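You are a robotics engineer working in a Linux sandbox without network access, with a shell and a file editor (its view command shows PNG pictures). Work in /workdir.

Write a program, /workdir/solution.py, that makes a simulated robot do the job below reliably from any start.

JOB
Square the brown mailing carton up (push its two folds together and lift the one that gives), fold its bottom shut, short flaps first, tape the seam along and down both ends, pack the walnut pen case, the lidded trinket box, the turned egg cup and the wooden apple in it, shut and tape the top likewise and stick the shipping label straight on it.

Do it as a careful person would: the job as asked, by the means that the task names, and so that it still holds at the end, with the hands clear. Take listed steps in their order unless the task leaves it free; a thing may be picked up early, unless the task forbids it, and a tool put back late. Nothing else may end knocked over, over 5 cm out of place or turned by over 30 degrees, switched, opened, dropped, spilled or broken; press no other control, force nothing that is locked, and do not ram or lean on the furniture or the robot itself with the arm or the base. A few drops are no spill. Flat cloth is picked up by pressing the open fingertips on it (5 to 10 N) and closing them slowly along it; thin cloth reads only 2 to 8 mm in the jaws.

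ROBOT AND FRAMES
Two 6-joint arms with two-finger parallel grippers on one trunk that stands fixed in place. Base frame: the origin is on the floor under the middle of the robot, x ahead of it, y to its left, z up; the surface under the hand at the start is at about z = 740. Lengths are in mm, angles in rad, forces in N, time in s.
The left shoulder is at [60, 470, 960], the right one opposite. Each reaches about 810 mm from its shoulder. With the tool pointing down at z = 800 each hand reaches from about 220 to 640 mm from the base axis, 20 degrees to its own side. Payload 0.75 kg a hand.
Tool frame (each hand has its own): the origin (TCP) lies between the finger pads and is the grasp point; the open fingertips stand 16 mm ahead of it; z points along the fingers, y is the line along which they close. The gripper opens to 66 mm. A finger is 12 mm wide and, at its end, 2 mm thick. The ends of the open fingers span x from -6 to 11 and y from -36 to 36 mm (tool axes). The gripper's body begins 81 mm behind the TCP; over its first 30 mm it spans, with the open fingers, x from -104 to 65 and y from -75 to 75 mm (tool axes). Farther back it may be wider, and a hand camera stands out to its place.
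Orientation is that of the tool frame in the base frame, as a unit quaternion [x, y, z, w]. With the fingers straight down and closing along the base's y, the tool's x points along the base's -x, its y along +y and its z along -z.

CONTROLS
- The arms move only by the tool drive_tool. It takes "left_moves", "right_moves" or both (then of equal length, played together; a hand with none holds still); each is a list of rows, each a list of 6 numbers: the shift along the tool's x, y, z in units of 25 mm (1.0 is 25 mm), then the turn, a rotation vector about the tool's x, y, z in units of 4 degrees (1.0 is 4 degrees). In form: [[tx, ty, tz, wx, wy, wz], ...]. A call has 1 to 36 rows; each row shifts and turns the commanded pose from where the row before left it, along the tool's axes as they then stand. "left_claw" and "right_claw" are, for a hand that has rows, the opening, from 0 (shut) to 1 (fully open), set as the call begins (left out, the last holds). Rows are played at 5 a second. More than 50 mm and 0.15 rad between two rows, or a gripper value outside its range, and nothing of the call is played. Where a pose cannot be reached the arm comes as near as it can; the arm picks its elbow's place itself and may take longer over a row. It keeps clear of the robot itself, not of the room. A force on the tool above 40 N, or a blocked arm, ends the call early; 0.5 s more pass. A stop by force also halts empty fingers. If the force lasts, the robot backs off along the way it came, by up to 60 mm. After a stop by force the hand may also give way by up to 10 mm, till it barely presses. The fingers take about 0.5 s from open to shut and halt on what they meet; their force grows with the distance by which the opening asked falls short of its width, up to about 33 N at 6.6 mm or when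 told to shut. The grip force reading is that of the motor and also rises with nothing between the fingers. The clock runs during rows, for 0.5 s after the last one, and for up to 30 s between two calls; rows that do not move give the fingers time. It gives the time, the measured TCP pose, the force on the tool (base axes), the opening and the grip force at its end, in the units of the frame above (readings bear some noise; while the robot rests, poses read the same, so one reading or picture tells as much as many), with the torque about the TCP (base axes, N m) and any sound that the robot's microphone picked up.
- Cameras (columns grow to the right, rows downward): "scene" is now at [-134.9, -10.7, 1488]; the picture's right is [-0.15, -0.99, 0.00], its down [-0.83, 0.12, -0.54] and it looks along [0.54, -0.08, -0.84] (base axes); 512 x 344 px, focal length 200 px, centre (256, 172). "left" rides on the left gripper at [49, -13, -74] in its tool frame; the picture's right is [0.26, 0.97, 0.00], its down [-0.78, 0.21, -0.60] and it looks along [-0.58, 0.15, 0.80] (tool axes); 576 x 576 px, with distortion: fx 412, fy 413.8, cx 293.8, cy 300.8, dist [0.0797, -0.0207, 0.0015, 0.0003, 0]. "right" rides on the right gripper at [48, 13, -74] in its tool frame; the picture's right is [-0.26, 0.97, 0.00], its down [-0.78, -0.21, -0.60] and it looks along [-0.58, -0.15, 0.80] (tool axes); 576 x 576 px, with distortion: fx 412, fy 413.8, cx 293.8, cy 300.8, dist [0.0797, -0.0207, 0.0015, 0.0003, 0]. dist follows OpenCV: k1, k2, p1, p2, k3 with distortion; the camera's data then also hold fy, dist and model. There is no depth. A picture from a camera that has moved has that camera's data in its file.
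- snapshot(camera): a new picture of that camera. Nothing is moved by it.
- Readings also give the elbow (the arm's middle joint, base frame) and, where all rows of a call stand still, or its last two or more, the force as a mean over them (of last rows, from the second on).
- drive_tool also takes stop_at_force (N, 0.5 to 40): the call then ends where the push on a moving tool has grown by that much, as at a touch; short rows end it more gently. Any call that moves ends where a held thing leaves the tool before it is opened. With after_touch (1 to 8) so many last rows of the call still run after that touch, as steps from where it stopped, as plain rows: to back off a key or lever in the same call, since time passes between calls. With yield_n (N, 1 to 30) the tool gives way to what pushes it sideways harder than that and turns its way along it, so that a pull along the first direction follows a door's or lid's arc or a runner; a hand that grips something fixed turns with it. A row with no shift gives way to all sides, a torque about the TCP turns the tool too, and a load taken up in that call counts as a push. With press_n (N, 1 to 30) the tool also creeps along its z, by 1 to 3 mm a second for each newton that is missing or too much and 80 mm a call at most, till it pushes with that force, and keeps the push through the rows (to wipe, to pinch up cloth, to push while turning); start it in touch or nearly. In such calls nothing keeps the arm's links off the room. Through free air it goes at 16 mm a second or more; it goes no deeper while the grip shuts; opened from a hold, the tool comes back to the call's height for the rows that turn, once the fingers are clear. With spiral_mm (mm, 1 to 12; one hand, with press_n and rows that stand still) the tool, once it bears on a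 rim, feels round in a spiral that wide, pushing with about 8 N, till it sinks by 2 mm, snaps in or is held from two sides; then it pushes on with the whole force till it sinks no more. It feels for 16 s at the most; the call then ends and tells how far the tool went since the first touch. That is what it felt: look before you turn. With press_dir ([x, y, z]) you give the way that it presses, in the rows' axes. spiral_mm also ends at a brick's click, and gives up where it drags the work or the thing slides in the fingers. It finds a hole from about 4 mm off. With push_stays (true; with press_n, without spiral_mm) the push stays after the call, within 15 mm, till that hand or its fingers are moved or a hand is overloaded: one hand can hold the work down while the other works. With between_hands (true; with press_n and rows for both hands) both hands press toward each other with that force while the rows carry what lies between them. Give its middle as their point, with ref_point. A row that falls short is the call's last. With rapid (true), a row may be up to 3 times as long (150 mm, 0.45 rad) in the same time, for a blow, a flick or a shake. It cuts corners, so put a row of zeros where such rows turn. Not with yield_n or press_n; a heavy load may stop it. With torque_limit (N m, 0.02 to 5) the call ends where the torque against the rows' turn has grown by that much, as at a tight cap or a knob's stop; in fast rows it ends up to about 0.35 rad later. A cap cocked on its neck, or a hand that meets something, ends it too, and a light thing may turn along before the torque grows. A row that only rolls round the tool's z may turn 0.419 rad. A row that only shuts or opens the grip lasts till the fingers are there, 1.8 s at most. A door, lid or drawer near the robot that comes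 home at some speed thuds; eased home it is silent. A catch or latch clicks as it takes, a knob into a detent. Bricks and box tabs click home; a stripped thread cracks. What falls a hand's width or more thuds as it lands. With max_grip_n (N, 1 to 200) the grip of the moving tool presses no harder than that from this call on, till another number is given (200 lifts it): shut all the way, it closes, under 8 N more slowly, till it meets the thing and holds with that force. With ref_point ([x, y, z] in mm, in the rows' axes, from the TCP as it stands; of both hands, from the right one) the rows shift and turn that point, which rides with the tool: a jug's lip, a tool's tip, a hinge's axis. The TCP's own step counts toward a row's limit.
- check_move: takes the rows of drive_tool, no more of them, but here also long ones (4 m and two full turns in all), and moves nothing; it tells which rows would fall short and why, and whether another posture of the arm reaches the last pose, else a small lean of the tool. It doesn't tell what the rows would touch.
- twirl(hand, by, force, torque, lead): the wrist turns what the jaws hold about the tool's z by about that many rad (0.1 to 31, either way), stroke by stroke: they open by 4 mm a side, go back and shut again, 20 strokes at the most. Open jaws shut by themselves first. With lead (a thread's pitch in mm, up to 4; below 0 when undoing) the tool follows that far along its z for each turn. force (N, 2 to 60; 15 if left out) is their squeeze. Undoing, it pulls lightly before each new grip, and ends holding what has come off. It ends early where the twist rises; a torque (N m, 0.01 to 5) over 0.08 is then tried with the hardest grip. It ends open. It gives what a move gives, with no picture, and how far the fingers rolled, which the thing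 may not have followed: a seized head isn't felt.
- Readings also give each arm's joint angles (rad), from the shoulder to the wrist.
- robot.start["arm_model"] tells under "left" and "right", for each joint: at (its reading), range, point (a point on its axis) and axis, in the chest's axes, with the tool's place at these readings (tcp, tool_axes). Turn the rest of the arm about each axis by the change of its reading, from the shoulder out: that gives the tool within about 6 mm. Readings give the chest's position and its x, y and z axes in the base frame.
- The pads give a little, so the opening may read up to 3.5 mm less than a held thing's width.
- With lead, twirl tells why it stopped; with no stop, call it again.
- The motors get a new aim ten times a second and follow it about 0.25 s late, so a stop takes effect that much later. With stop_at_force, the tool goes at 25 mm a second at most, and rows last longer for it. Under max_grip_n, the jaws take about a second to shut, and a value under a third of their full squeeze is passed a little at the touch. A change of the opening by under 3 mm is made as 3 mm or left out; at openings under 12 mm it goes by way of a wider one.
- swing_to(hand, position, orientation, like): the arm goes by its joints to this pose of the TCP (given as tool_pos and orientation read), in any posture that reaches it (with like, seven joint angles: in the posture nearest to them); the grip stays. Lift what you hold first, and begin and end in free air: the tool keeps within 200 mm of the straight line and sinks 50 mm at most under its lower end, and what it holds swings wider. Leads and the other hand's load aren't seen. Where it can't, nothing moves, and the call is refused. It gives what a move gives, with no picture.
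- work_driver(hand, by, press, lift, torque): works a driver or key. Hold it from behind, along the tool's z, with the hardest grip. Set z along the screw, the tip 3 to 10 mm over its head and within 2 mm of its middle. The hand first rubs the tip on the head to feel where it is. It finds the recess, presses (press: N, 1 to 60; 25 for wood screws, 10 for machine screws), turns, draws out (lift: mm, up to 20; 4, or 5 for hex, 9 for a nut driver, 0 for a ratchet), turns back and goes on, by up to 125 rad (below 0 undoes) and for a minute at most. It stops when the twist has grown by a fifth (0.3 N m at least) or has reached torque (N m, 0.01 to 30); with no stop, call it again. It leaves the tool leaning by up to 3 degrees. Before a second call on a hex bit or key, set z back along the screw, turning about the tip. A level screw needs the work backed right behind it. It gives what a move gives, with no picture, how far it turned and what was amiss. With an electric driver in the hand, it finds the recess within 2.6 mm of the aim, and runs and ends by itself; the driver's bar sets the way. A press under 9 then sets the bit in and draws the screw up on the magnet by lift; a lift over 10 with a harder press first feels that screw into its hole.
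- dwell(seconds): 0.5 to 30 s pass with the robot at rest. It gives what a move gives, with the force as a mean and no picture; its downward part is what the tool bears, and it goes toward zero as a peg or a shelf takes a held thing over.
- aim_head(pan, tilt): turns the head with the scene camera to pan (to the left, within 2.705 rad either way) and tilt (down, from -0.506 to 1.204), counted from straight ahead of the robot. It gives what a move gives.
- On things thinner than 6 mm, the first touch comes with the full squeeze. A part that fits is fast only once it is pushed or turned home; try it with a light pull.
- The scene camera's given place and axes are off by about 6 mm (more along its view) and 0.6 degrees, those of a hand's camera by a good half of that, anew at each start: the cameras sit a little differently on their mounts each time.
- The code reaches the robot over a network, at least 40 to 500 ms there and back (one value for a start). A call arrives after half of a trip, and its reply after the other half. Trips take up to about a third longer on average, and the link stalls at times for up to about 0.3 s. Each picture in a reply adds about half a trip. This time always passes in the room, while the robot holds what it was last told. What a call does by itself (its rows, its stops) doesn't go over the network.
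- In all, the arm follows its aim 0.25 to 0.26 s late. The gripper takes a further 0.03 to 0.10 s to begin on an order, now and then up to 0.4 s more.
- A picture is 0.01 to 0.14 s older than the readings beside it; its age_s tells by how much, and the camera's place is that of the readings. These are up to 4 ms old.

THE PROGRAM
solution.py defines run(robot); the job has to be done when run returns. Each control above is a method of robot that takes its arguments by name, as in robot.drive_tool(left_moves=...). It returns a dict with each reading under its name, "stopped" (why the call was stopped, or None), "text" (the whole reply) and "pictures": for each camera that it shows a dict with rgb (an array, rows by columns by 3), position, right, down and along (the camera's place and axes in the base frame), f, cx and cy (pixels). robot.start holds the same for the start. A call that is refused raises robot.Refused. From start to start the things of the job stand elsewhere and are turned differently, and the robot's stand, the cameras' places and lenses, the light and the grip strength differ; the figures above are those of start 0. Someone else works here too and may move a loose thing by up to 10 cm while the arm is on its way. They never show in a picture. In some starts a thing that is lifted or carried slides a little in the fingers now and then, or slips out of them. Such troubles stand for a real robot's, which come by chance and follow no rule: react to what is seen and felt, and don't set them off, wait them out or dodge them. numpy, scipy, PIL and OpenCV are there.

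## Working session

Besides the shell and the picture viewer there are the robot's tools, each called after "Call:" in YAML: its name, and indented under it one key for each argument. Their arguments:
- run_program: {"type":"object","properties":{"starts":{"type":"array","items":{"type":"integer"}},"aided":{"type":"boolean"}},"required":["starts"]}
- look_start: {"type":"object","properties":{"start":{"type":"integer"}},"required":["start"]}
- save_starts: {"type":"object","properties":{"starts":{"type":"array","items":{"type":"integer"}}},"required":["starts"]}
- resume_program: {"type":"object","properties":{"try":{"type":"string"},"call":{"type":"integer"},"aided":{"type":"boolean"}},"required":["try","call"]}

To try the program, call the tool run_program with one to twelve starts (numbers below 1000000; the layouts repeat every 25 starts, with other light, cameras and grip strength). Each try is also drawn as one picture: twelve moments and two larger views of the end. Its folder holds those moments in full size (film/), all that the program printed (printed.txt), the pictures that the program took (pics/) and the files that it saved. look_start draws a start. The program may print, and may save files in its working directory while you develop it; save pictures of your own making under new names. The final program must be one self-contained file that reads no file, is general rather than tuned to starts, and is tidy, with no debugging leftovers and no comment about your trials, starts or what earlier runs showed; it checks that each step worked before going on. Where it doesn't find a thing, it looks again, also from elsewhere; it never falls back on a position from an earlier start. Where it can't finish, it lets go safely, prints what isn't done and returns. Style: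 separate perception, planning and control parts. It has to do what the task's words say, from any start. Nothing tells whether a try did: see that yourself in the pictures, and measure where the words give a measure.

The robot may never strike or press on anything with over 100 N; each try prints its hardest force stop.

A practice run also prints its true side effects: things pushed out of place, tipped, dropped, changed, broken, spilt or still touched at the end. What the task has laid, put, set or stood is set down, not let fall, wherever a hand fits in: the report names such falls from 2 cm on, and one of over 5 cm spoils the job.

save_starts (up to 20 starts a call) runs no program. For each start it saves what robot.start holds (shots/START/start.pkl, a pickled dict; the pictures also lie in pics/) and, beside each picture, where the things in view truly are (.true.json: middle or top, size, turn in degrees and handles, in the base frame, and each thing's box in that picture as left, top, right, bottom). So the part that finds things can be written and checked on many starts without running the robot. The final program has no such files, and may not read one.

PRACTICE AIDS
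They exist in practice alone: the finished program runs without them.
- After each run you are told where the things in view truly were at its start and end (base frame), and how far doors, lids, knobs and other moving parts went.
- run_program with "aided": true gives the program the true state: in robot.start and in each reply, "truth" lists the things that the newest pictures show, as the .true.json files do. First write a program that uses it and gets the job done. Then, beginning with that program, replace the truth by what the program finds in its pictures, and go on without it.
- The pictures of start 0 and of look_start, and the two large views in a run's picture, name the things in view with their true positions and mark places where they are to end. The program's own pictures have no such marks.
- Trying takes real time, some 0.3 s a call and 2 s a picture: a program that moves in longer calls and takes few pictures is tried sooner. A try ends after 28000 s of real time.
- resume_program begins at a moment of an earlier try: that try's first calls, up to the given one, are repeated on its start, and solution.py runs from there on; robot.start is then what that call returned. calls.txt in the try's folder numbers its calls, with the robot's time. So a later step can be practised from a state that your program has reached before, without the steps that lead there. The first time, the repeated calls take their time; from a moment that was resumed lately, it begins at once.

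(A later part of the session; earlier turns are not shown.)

```bash
cd /workdir && wc -l src/*.py
```

```text
   117 src/10_geometry.py
   110 src/20_arm.py
   170 src/25_things.py
   209 src/30_camera.py
   116 src/32_calibration.py
   173 src/34_finding.py
    94 src/40_paths.py
   175 src/42_routes.py
   158 src/44_poses.py
   367 src/46_planner.py
   247 src/50_control.py
   187 src/60_cell.py
   219 src/62_handling.py
   255 src/64_carton.py
   162 src/66_taping.py
   112 src/70_job.py
  2871 total
```

```bash
cd /workdir && cat src/66_taping.py src/70_job.py
```

```text
# ======================================================================================
# The job: tape and label
# ======================================================================================


class TapeRun:
    """One strip of tape, laid by the right hand with the gun while the left presses on the flaps.
    A stage of it is the roller's x and z in the carton's frame, and the rise of the gun's handle.
    The gun is heard to rip for every few centimetres that stick, and to snap where the tape parts."""

    OUT, TOP = END + ROLLER_RADIUS, LID + ROLLER_RADIUS

    def __init__(self, cell):
        self.cell, self.body, self.hand = cell, cell.body, cell.right
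        cell.begin(cell.planner().taping(cell.carton))
        self.carton = cell.track()
        cell.has_slid(self.hand, 3)
        self.grip = self.hand.held[1].inverse()
        if (np.linalg.norm(self.grip(FINGERTIP * Z) - GUN_GRIP(FINGERTIP * Z)) > 10
                or self.grip.apart(GUN_GRIP)[1] > 32 * DEG):
            raise Failed("the tape gun has slid in the fingers")
        self.way = cell.planner().taping(self.carton, self.grip)
        self.ahead, self.across = -self.carton.pose.R[:, 0], self.carton.pose.R[:, 1]
        self.hand.point = self.hand.held[1](ROLLER)

    @property
    def roller(self):
        return self.carton.pose.inverse()(self.hand.pose(self.hand.point))

    def shift(self, stage, push, rows=2):
        """Goes to a stage with the given push, keeping what it takes to stay over the seam."""
        sideways = self.hand.push @ self.across * self.across
        self.body.move({self.hand: roller_pose(self.carton, *stage) @ self.grip}, 40, rows=rows,
                       pushes={self.hand: push + sideways})

    def roll(self, stages, press=None):
        """Goes through stages, pressing the roller on with press. Returns what was heard."""
        self.body.sounds = ""
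        for stage in stages:
            self.hand.lean_in(12, 12, press)
            self.body.move({self.hand: roller_pose(self.carton, *stage) @ self.grip}, 60, rows=2)
        return self.body.sounds

    def up_far_wall(self):
        out, rise, left = self.OUT, self.way.detail[0], self.cell.left
        self.body.press({left: left.push * [1, 1, 0] - 16 * Z}, 2)
        for force, low in ((7, 0), (9, -5), (11, -7)):
            self.roll([(out + 10, 4, rise - 15), (out + 6, 2, rise), (out + 4, 0, rise)])
            if "rip" in (self.roll([(out, low, rise)] * 2, force * self.ahead)
                         + self.roll([(out, z, rise) for z in (6, 15, 25)], (force - 1.5) * self.ahead)):
                self.roll([(out, 32, rise - 12), (out, 40, 128), (out, 48, 120)], 4.5 * self.ahead)
                return
            self.shift((out + 12, 25, rise), 0 * Z, 3)
        raise Failed("the tape doesn't catch")

    def over_far_edge(self):
        """Lets the roller jump the ends of the long flaps, on which it would hook."""
        for k in range(12):
            self.shift((114, min(56 + 2 * k, 68), 115), (3.5 + 0.5 * k) * self.ahead + 2 * Z)
            if self.roller[0] < 94:
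                self.shift((min(self.roller[0], 88), self.TOP, 105), 2 * self.ahead - 4 * Z)
                self.roll([(85, self.TOP, 95), (85, self.TOP, 90)], -8 * Z)
                self.shift((85, self.TOP, 90), -8 * Z)
                if self.roller[0] < 96 and self.roller[2] > self.TOP - 4.5:
                    return
        raise Failed("the roller doesn't get over the edge")

    def along_seam(self):
        body, left, force = self.body, self.cell.left, 8
        body.move({left: left.aim.shifted(30 * Z)}, 40, pushes={left: 0 * Z})
        aside = self.cell.planner().holding_aside(self.carton)
        self.cell.begin(aside)
        body.move({left: aside[1]}, 40)
        body.press({left: -18 * Z}, 4)
        self.roll([(85, self.TOP, 70), (85, self.TOP, 55), (70, self.TOP, 55)], -force * Z)
        for x in range(38, -91, -32):
            heard = self.roll([(x, self.TOP, 55)], -force * Z)
            if "snap" in heard:
                raise Failed("the tape has torn")
            force = min(force + 1.5 * ("rip" not in heard), 11)
        self.roll([(-100, self.TOP, 42)], -6 * Z)

    def down_near_wall(self):
        """Feels for the edge, rolls down and tilts the blade into the tape."""
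        out, rise = self.OUT, self.way.detail[1]
        self.hand.push[2] = 0
        self.roll([(-112, 59, rise + 12), (-out - 1, 53, rise + 5)])
        for beyond in (3, 3, 3, 8, 13, 18, 23, 28):
            if self.roller[0] > 4 - out or self.roller[2] > 57:
                self.roll([(-out - beyond, 52, rise + 5)])
        out = max(out, -self.roller[0] - 3)
        self.roll([(-out - 1, 42, rise)])
        if "snap" in self.roll([(-out, z, rise) for z in (36, 26, 16, 6, -4)], -5.5 * self.ahead):
            raise Failed("the tape has torn")
        cut = any("snap" in self.roll([(-out, -4, angle)], -force * self.ahead)
                  for angle, force in ((38, 4), (46, 4), (55, 4), (62, 4), (68, 4), (60, 7), (70, 7)))
        self.body.move({self.hand: self.way[-1]}, 30, pushes={self.hand: 0 * Z})
        if not cut:
            raise Failed("the blade doesn't cut the tape")

    def lay(self):
        body, left = self.body, self.cell.left
        self.up_far_wall()
        self.over_far_edge()
        self.along_seam()
        self.down_near_wall()
        self.hand.point = np.zeros(3)
        body.move({self.hand: self.way[-1].shifted(60 * Z)}, 50)
        body.press({left: 0 * Z}, 2)
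        body.move({left: left.aim.backed(90)})


def check_tape(cell):
    """Looks at the seam and at both ends."""
    cell.park()
    carton = cell.track()
    for end, hand in ((-1, cell.left), (1, cell.right)):
        outward, across = end * carton.pose.R[:, 0], carton.pose.R[:, 1]
        directions = [outward + up * Z + side * across for up in (1.0, 1.5) for side in (0, -0.4, 0.4)]
        view = cell.look_at([hand], carton.pose([end * (END - 15), 0, LID]), 280, directions) or cell.eyes.view()
        cell.park(hand)
        for points in ([[end * x, 0, LID] for x in range(5, 100, 10)], [[end * END, 0, z] for z in range(24, 46, 4)]):
            share = taped_share(view, carton, points)
            if share is not None and share < 0.5:
                raise Failed("the tape isn't on all of the seam")


def stick_label(cell):
    """Takes the label off its feeder, lays it along the seam and presses it on."""
    body = cell.body
    cell.park()
    cell.track()
    cell.seek(["label"])
    hand, (take, lay, press) = cell.approach(
        "label", lambda: cell.planner(["label"]).labelling(cell.things["label"], cell.carton))
    body.settle(hand)
    body.move({hand: take[1]}, 40)
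    body.settle(hand)
    body.claw(0, hand)
    body.move({hand: take[2]}, 20)
    body.move({hand: take[3]}, 40)
    cell.go(hand, lay.start)
    body.settle(hand)
    body.move({hand: lay[1:-1]}, 20)
    body.settle(hand)

    presser, goal = cell.begin(press), lay.detail
    for x in (38, 10, -15, -40):
        spot = press[1].shifted(goal.R @ [x - 38, 0, 0])
        body.move({presser: spot.shifted(24 * Z)}, 60)
        body.move({presser: spot.shifted(2 * Z)}, 30)
        body.bear_down(presser, 5)
        if x == 38:
            body.claw(lay.gap, hand)
            body.move({hand: hand.aim.shifted(goal.R @ [-25, 0, 2])}, 15)
            body.move({hand: hand.aim.backed(70)})
            cell.park(hand)
        body.move({presser: spot.shifted(24 * Z)}, 30, pushes={presser: 0 * Z})
    body.move({presser: presser.aim.backed(80)})
    cell.park()


# ======================================================================================
# The job: its steps
# ======================================================================================


class Job:
    def __init__(self, robot):
        self.cell = Cell(robot)

    def steps(self):
        cell = self.cell
        return [("look round", self.look_round),
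                ("make room", self.make_room),
                ("square the carton up", self.square_up),
                ("stand it bottom up", lambda: stand_up(cell)),
                ("fold the bottom shut", lambda: fold_flaps(cell)),
                ("tape the bottom", self.tape),
                ("tip the carton over", lambda: tip_over(cell)),
                ("stand it upright", lambda: stand_up(cell)),
                ("spread the flaps", lambda: spread_flaps(cell)),
                *[(f"pack the {name}", lambda name=name: pack(cell, name)) for name in ITEMS],
                ("raise the flaps", lambda: raise_flaps(cell)),
                ("fold the top shut", lambda: fold_flaps(cell)),
                ("tape the top", lambda: self.tape(cell.gun_home)),
                ("stick the label on", lambda: stick_label(cell))]

    def look_round(self):
        cell = self.cell
        cell.calibrate()
        cell.seek(THINGS)
        cell.fixtures, cell.gun_home = STAND + [backdrop(cell.things)], cell.things["tape gun"]

    def make_room(self):
        """Puts aside what stands in the way, slides the carton to where both hands reach it, and
        fetches the items that would be out of reach behind it."""
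        cell, unfetched = self.cell, list(ITEMS)
        for _ in range(8):
            track_lean(cell)
            cell.seek(THINGS)
            places, room, loose = plan_workplace(cell.left.arm, cell.right.arm, cell.fixtures, cell.table, cell.things,
                                                 cell.carton.place)
            loose += [name for name in ITEMS if name not in loose and intrudes(gun_room(cell), name, cell.things[name])]
            clear(cell, room, loose)
            for place in places:
                slide(cell, place)
            if not places and not loose:
                far = [name for name in unfetched if not cell.planner(ITEMS).packs_from(name, cell.things[name])]
                if not far:
                    return
                unfetched.remove(far[0])
                fetch(cell, far[0], lambda: good_spots(cell, far[0], room), ALL_GRIPS)
        raise Failed("the table doesn't come clear")

    def square_up(self):
        """Opens the flat carton out and folds it so far over that it springs back to square."""
        cell = self.cell
        lean, fold_to = track_lean(cell), 142
        for _ in range(3):
            if lean < 85:
                if lean < 50 and not self.attempt("reach the folds", lambda: cell.planner().squaring(cell.carton.place, lean)):
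                    self.make_room()
                open_out(cell)
                overfold(cell, fold_to)
                lean = track_lean(cell)
                fold_to = min(fold_to + (91 - lean) * (lean > 60), 158)
        if abs(lean - 90) > 10:
            raise Failed("the carton doesn't come square")

    def tape(self, home=None):
        cell = self.cell
        hold_shut(cell)
        cell.seek(["tape gun"])
        pose = take_gun(cell)
        TapeRun(cell).lay()
        cell.park(cell.left)
        lay_gun(cell, home or pose)
        check_tape(cell)

    def recover(self):
        """Lets go of everything and takes the hands out of the way, as far as that can be done."""
        cell = self.cell
        for hand in (cell.right, cell.left):
            for act in (lambda: release(cell, hand), lambda: cell.park(hand), lambda: cell.body.swing(hand, hand.q)):
                for _ in range(2):
                    if self.attempt("let go", act):
                        break

    def attempt(self, what, act):
        try:
            act()
            return True
        except (Failed, self.cell.body.robot.Refused) as trouble:
            print(f"Trouble with the step '{what}': {trouble}.")
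            return False

    def do(self, what, step):
        """Tries a step up to four times. False if it can't be done."""
        for _ in range(4):
            if self.attempt(what, step):
                return True
            self.recover()
        return False


def run(robot):
    job = Job(robot)
    steps = job.steps()
    for index, (what, step) in enumerate(steps):
        if not job.do(what, step):
            print("Not done: " + ", ".join(what for what, _ in steps[index:]) + ".")
            return
    print("The carton is packed, taped and labelled.")
```

```bash
cd /workdir && cat src/50_control.py src/60_cell.py
```

```text
# ======================================================================================
# Control
# ======================================================================================

MOST_GIVE = 6.6 * DEG    # with a joint much farther from its command, the robot takes the arm for blocked


class Hand:
    """What one arm has been told, and what it has read."""

    def __init__(self, name):
        self.name, self.arm = name, Arm(name)
        self.motor = self.read = self.force = self.gap = None
        self.sent = None             # the commanded pose, as the robot counts it
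        self.goal = None             # the joint angles wanted, as motor readings
        self.sense = np.zeros(6)     # the way each joint moved last
        self.trim = np.zeros(6)      # correction learnt at the present goal
        self.bias = np.zeros(6)      # the part of such corrections that holds everywhere
        self.push = np.zeros(3)      # force that the tool is to exert
        self.point = np.zeros(3)     # where on the tool it does so
        self.load = None             # weight (N) of what it carries, and its place on the tool
        self.held = None             # the name of the thing that it holds, and its pose on the tool

    @property
    def q(self):
        return self.goal + self.arm.offsets

    @property
    def aim(self):
        return self.arm.tool(self.q)

    @property
    def pose(self):
        return self.arm.tool(self.motor + self.arm.offsets)

    @property
    def carried(self):
        return THINGS[self.held[0]].blocks_at(self.held[1]) if self.held else []

    def balls(self, carried=()):
        return arm_balls(self.arm, self.motor + self.arm.offsets, hand_balls(self.gap, carried))

    def restart(self):
        """Takes the measured pose for the commanded one, as the robot does after a stop."""
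        self.sent, self.goal = self.read, self.motor.copy()
        self.sense, self.trim, self.push = np.zeros(6), self.bias, np.zeros(3)

    @property
    def lag(self):
        return self.aim(self.point) - self.pose(self.point)

    def lean_in(self, sideways, upright, press=None):
        """Adds the push that makes up for the tool's lag, up to the given forces. Along press,
        if that is given, the push is just that."""
        free = np.eye(3) if press is None else np.eye(3) - np.outer(unit(press), unit(press))
        values, ways = np.linalg.eigh(self.arm.stiffness(self.q, self.aim(self.point)))
        stiffness = ways * np.minimum(values, 0.8) @ ways.T
        push = free @ (self.push + 0.8 * stiffness @ free @ self.lag)
        push[:2] *= min(1, sideways / (np.linalg.norm(push[:2]) + 1e-9))
        push[2] = np.clip(push[2], -upright, upright)
        self.push = push if press is None else push + press

    def row(self, q, push=None):
        """The row that leads to true joint angles q, ahead of friction, push and load."""
        goal = q - self.arm.offsets
        step = goal - self.goal
        self.sense = np.clip(self.sense + step / (0.15 * DEG), -1, 1)
        self.trim = self.bias + (self.trim - self.bias) * np.exp(-np.abs(step) / (6 * DEG))
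        self.goal, tool = goal, self.arm.tool(q)
        if push is not None:
            self.push = np.array(push, float)
        torques = self.arm.torques(q, self.push, tool(self.point))
        if self.load is not None:
            torques += self.arm.torques(q, Z * self.load[0], tool(self.load[1]))
        ahead, give = self.trim - self.arm.friction_lag(q, self.sense), torques / JOINT_STIFFNESS
        share = np.min((MOST_GIVE - ahead * np.sign(give)) / np.maximum(np.abs(give), 1e-6))
        command = goal + ahead + min(share, 1) * give
        target = self.arm.tool(np.clip(command, *(JOINT_RANGE + [0.01, -0.01]).T))
        distance, angle = self.sent.apart(target)
        target = self.sent.toward(target, min(1, 49 / max(distance, 1e-6), 0.147 / max(angle, 1e-6)))
        change, self.sent = self.sent.inverse() @ target, target
        return [*map(float, change.p / 25), *map(float, turn_vector(change.R) / (4 * DEG))]


class Body:
    """Moves the arms along true poses. Raises Failed where the robot stops them."""

    def __init__(self, robot):
        self.robot, self.sounds = robot, ""
        self.hands = {name: Hand(name) for name in HANDS}
        self.left, self.right = self.hands["left"], self.hands["right"]
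        self.take(robot.start)
        for hand in self.hands.values():
            hand.restart()

    def take(self, reply):
        self.reply = reply
        self.sounds += reply.get("heard") or ""
        for name, hand in self.hands.items():
            hand.read = Pose(reply[f"{name}_tool_pos"],
                             Rotation.from_quat(reply[f"{name}_orientation"]).as_matrix())
            rough = np.delete(np.array(reply[f"{name}_joint angles"], float), 2)
            fine = hand.arm.joints(hand.read, rough)
            agree = fine is not None and np.max(np.abs(fine - rough)) < 0.008
            hand.motor = fine if agree else rough
            hand.force = np.array(reply[f"{name}_force"], float)
            hand.gap = reply[f"{name}_finger_gap"]

    def follow(self, paths, claws=None, pushes=None, **options):
        """Plays joint paths ({hand: one set of angles a row}) together. pushes gives, for a
        hand, the force to exert at each row."""
        count = max(len(path) for path in paths.values())
        for first in range(0, count, 36):
            call = dict(options)
            for hand, path in paths.items():
                force = (pushes or {}).get(hand, [None])
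                call[f"{hand.name}_moves"] = [
                    hand.row(path[min(k, len(path) - 1)], force[min(k, len(force) - 1)])
                    for k in range(first, min(first + 36, count))]
                if claws and hand in claws:
                    call[f"{hand.name}_claw"] = float(np.clip(claws[hand] / FULL_GAP, 0, 1))
            self.take(self.robot.drive_tool(**call))
            if self.reply["stopped"] or "out of reach" in self.reply["text"]:
                for hand in paths:
                    hand.restart()
                raise Failed(f"a move was stopped ({self.reply['stopped'] or 'out of reach'})")

    def travel(self, hand, corners, speed=170.0, gap=None):
        """Goes through sets of joint angles. Rows can't lead through a straight wrist, so that
        stretch is made by the joints."""
        legs = [[corners[0]]]
        for a, b in zip(corners, corners[1:]):
            if a[4] * b[4] < 0:
                before, after = np.clip((a[4] + np.sign(a[4]) * np.array([-0.2, 0.2])) / (a[4] - b[4]), 0, 1)
                legs[-1].append(a + (b - a) * before)
                legs.append([a + (b - a) * after])
            legs[-1].append(b)
        for leg in legs:
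            if leg is not legs[0]:
                self.swing(hand, leg[0])
            self.follow({hand: joint_path(hand.arm, leg, speed)}, None if gap is None else {hand: gap})

    def swing(self, hand, q):
        goal = q - hand.arm.offsets
        target = hand.arm.tool(goal)
        self.take(self.robot.swing_to(
            hand=hand.name, position=target.p.tolist(), like=np.insert(goal, 2, 0.0).tolist(),
            orientation=Rotation.from_matrix(target.R).as_quat().tolist()))
        sense = np.sign(goal - hand.goal)
        hand.restart()
        if self.reply["stopped"] or np.max(np.abs(hand.motor - goal)) > 0.2:
            raise Failed(f"the {hand.name} arm did not swing through")
        hand.sent, hand.goal, hand.sense = target, goal, sense

    def move(self, goals, speed=120.0, pushes=None, rows=1, **options):
        """Moves hands straight to poses ({hand: pose, or a list of poses}), together."""
        ways = {hand: [hand.aim] + (way if isinstance(way, list) else [way])
                for hand, way in goals.items()}
        paths = straight_paths({hand: (hand.arm, hand.q, way) for hand, way in ways.items()}, speed, rows)
        ramps = {hand: np.linspace(hand.push, force, len(paths[hand]) + 1)[1:]
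                 for hand, force in (pushes or {}).items()}
        self.follow(paths, pushes=ramps, **options)

    def press(self, pushes, rows=3):
        """Changes the forces that hands exert ({hand: force}) where they stand."""
        self.move({hand: hand.aim for hand in pushes}, pushes=pushes, rows=rows)

    def bear_down(self, hand, force):
        """Presses down with a hand that nearly touches, till it reads that much more force."""
        free = hand.force[2]
        for _ in range(7):
            missing = force - (hand.force[2] - free)
            if missing < 0.25 * force:
                return
            self.press({hand: hand.push - missing * Z})
        raise Failed("the fingers find nothing to press on")

    def trace(self, goals, step=9.0, most=(12, 12), extra=1, gaps=None, press=None, astray=np.inf):
        """As move, but step by step, pushing as hard as it takes to stay on the way, within
        most (sideways and upright, N), and with the force press if that is given. extra more
        steps are spent at the end. gaps gives a hand's openings along the way. It gives up where
        a hand lags by more than astray."""
        ways = {hand: (hand.arm, hand.q, [hand.aim] + (way if isinstance(way, list) else [way]))
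                for hand, way in goals.items()}
        paths = straight_paths(ways, step / (2 * ROW_TIME), spin=0.06)
        count = len(next(iter(paths.values())))
        for k in range(0, count + 2 * extra, 2):
            for hand in goals:
                hand.lean_in(*most, press)
            claws = {hand: np.interp((k + 2) / count, np.linspace(0, 1, len(each)), each)
                     for hand, each in (gaps or {}).items()}
            self.follow({hand: path[k:k + 2] or path[-1:] for hand, path in paths.items()}, claws)
            if any(np.linalg.norm(hand.lag * [0.6, 0.6, 1]) > astray for hand in goals):
                raise Failed("a hand is held up")

    def settle(self, *hands, within=1.2):
        """Corrects the command until the free-moving hands read where they should be."""
        for _ in range(4):
            off = [hand for hand in hands if np.any(np.array(hand.pose.apart(hand.aim))
                                                    > [within, 0.6 * within * DEG])]
            if not off:
                break
            for hand in off:
                miss = hand.goal - hand.motor
                clear = np.abs(miss) > 0.08 * DEG
                gain = np.where(miss * hand.sense < 0, 0.4, 0.8) * clear    # less where a joint turns back
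                hand.sense = np.where(clear, np.sign(miss), hand.sense)
                hand.trim = np.clip(hand.trim + gain * miss, -3 * DEG, 3 * DEG)
            self.follow({hand: [hand.q] for hand in off})
        for hand in hands:
            hand.bias = np.clip(0.8 * hand.bias + 0.2 * hand.trim, -1.5 * DEG, 1.5 * DEG)

    def claw(self, gap, *hands):
        self.follow({hand: [hand.q] * 4 for hand in hands}, dict.fromkeys(hands, gap))

    def wait(self, seconds):
        self.take(self.robot.dwell(seconds=seconds))

    def aim_head(self, pan, tilt):
        self.take(self.robot.aim_head(pan=pan, tilt=tilt))


class Eyes:
    """Takes pictures, corrected for what is known of each camera, with the robot masked out."""

    def __init__(self, body):
        self.body, self.gains, self.head_error = body, {}, Pose()

    def view(self, hand=None):
        """A view from a hand's camera, or from the head's."""
        name = hand.name if hand else "scene"
        picture = self.body.robot.snapshot(camera=name)["pictures"][name]
        view = View(picture, hand and hand.name, hand and hand.motor.copy(), self.gains.get(name, 1.0))
        if hand:
            motor = hand.arm.joints(view.pose @ CAMERA_MOUNT[name].inverse(), hand.motor)
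            if motor is not None and np.max(np.abs(motor - hand.motor)) < 0.03:
                view.motor = motor
            view.pose = camera_pose(hand.arm, view.motor)
            view.hide_fingers(view.pose @ hand.arm.mount.inverse(), hand.gap)
        else:
            view.pose = view.pose @ self.head_error
        for other in self.body.hands.values():
            if other is not hand:
                view.hide(other.balls())
        return view


# ======================================================================================
# The job: keeping track of the scene and getting about in it
# ======================================================================================


class Cell:
    """The robot, and what it knows of the table and the things on it."""

    def __init__(self, robot):
        self.body = Body(robot)
        self.eyes = Eyes(self.body)
        self.left, self.right = self.body.left, self.body.right
        self.fixtures, self.table, self.gun_home = STAND + [UNSEEN], None, None
        self.things, self.packed, self.carton = {}, {}, None     # packed: poses in the carton's frame

    def planner(self, without=()):
        return Planner(self.left.arm, self.right.arm, self.fixtures + blocks_of(self.things, without))

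    def carton_blocks(self, carton=None):
        """The carton's blocks, and those of what is in it."""
        carton = carton or self.carton
        if carton is None:
            return []
        return carton.blocks() + [part.placed(carton.pose) for part in blocks_of(self.packed)]

    # ---- getting about

    def other(self, hand):
        return self.left if hand is self.right else self.right

    def go(self, hand, q, gap=None):
        """Takes a hand to joint angles q, clear of everything, and opens it to gap."""
        room = Room([TABLE_TOP] + self.fixtures + blocks_of(self.things) + self.carton_blocks(),
                    self.other(hand).balls(self.other(hand).carried))
        balls = hand_balls(hand.gap if gap is None else gap, hand.carried)
        self.body.travel(hand, plan_route(hand.arm, balls, hand.q, q, room, hand.held), gap=gap)

    def begin(self, way):
        """Takes a hand to the start of its way, and returns that hand."""
        hand = self.body.hands[way.arm.name]
        self.go(hand, way.start, None if hand.held else way.gap)
        self.body.settle(hand, within=3)
        return hand

    def alone(self, way):
        """As begin, with the other hand out of the way."""
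        self.park(self.other(self.body.hands[way.arm.name]))
        return self.begin(way)

    def free_hands(self):
        return [hand for hand in (self.left, self.right) if not hand.held and not hand.push.any()]

    def parked(self):
        return [hand for hand in (self.left, self.right) if np.abs(hand.q - PARKED[hand.name]).max() < 0.2]

    def park(self, *hands):
        """Takes the given hands, or both, out of the way, unless they hold or press something."""
        for hand in hands or (self.left, self.right):
            if hand in self.free_hands() and hand not in self.parked():
                self.go(hand, PARKED[hand.name])
                if hand.gap < 45:
                    self.body.claw(FULL_GAP, hand)

    # ---- seeing

    def calibrate(self):
        """Finds the flat carton and measures the cameras and the arms against it."""
        body, eyes, arms = self.body, self.eyes, {name: hand.arm for name, hand in self.body.hands.items()}
        body.follow({hand: joint_path(hand.arm, [hand.q, PARKED[name]]) for name, hand in body.hands.items()},
                    dict.fromkeys(body.hands.values(), FULL_GAP))
        for pan, tilt in ((-0.25, 0.9), (-0.6, 0.9), (0.2, 0.9)):
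            body.aim_head(pan, tilt)
            flat = find_on_table(eyes.view(), {"card": list(FLAT_BOXES)}, np.pi, facing=-SQUARE)
            if flat:
                break
        else:
            raise Failed("the flat carton isn't to be seen")
        outlines, fingertips = [], []
        for name, hand in body.hands.items():
            views, hand.arm.errors = [], np.zeros(12)
            for q in in_turn(hand.q, calibration_postures(hand.arm, flat(FLAT_MIDDLE))):
                self.go(hand, q)
                views.append(eyes.view(hand))
            self.park(hand)
            eyes.gains[name] = colour_gains(views, flat)
            for view in views:
                view.balance(eyes.gains[name])
            outlines += filter(None, [lock_on(view, flat(FLAT_BOXES)) for view in views])
            fingertips.append(Fingertips(views))
        if min(sum(outline.view.hand == name for outline in outlines) for name in HANDS) < 4:
            raise Failed("the hands' cameras don't show the flat carton well")
        flat, misses = calibrate(arms, outlines, fingertips, flat)
        if max(misses[:len(outlines)]) > 2.5:
            raise Failed("the pictures of the flat carton don't agree")
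        body.aim_head(-0.25, 0.9)
        eyes.head_error = Pose()
        head = eyes.view()
        eyes.gains["scene"] = colour_gains([head], flat)
        head.balance(eyes.gains["scene"])
        eyes.head_error = head_error(head, flat)
        self.carton, self.table = lying_carton(flat, FLAT_LEAN), find_table(head)

    def solids(self, without=()):
        """What may hide a thing or be taken for it: the carton and the other things."""
        carton = [] if self.carton is None or "carton" in without else list(self.carton.boxes())
        held = {hand.held[0]: hand.pose @ hand.held[1] for hand in (self.left, self.right) if hand.held}
        return carton + [points for name, pose in {**self.things, **held}.items() if name not in without
                         for solids in placed_looks(THINGS[name].looks, pose).values() for points in solids]

    def sight(self, name, view, anywhere=False):
        """Notes where the view shows a thing, near its known place or anywhere. False if nowhere."""
        thing = THINGS[name]
        pose = find_on_table(view, thing.looks, thing.symmetry, None if anywhere else self.things[name],
                             self.solids([name]))
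        if pose:
            self.things[name] = pose
        return bool(pose)

    def look_at(self, hands, target, distance, directions):
        """A view of target from the camera of one of the hands, or None if none gets there."""
        way = self.planner().viewing([hand.arm for hand in hands], target, distance, directions, self.carton_blocks())
        return way and self.eyes.view(self.alone(way))

    def seek(self, names):
        """Finds things with the head's camera, and failing that with those of the hands."""
        head = self.eyes.view()
        missing = [name for name in list(names) if not (name in self.things and self.sight(name, head))]
        if missing:
            self.park()
            head = self.eyes.view()
            missing = [name for name in missing if not self.sight(name, head, True)]
        known = [self.things[name].p + step for name in missing if name in self.things
                 for step in 90 * np.array([0 * X, Y, -Y, -X, X])]
        for spot in known + [on_table(x, y).p for x in (600, 440, 300) for y in (100, -80, -260, -440, -620)]:
            if missing and cv2.pointPolygonTest(self.table, tuple(spot[:2]), True) > -60:
                directions = [Z + 0.3 * unit((spot - self.carton.pose.p) * [1, 1, 0]), Z, Z - 0.4 * X, Z - X]
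                view = self.look_at(self.free_hands(), spot, 380, directions)
                missing = [name for name in missing if not (view and self.sight(name, view, True))]
        if missing:
            raise Failed(f"the {missing[0]} isn't to be seen")

    def approach(self, name, plan):
        """Takes a hand to the start of the first of the ways that plan() gives for a thing, and
        plans anew by what its camera shows there, or on the way. Returns the hand and the ways, or None."""
        sure = False
        for _ in range(5):
            ways = plan()
            if not ways:
                return None
            first, before = ways[0], self.things[name]
            if not (sure or faces(first, before(THINGS[name].skin))):
                directions = [Z + k * unit(first.arm.shoulder - before.p) for k in (0.5, 1, 2, 4)]
                first = self.planner().viewing([first.arm], before.p, 270, directions, self.carton_blocks()) or first
            hand = self.alone(first)
            if sure:
                return hand, ways
            sure = self.sight(name, self.eyes.view(hand)) and self.things[name].apart(before)[0] < 18
            if not sure:
                self.park(hand)
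                self.seek([name])
        raise Failed(f"the {name} isn't where it seems to be")

    def has_slid(self, hand, by):
        """Whether what a hand holds is seen to have shifted by that much anywhere; that is noted."""
        name, before = hand.held
        views = [self.eyes.view(each) for each in (None, self.other(hand))]
        now = fit_held(views, THINGS[name].looks, hand.pose, before, self.solids([name])) or before
        slid = np.abs(now(THINGS[name].skin) - before(THINGS[name].skin)).max() > by
        if slid:
            hand.held = name, now
        return slid

    def track(self, *hands, flaps=(), slack=16.0, shapes=()):
        """Notes where the head, the parked hands and the given ones see the carton, and the angles of the given
        flaps. It is looked for within slack of where it should be, then farther off and in other shapes."""
        views = [self.eyes.view(hand) for hand in (None, *hands, *self.parked())]
        others = self.solids(["carton"])
        carton = fit_carton(views, self.carton, others, flaps, slack)
        if carton is None:
            guess = find_carton(views[0], [self.carton, *shapes], others)
            carton = guess and fit_carton(views, guess, others, flaps, slack)
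        if carton is None:
            raise Failed("the carton isn't as it should be")
        self.carton = carton
        return carton
```

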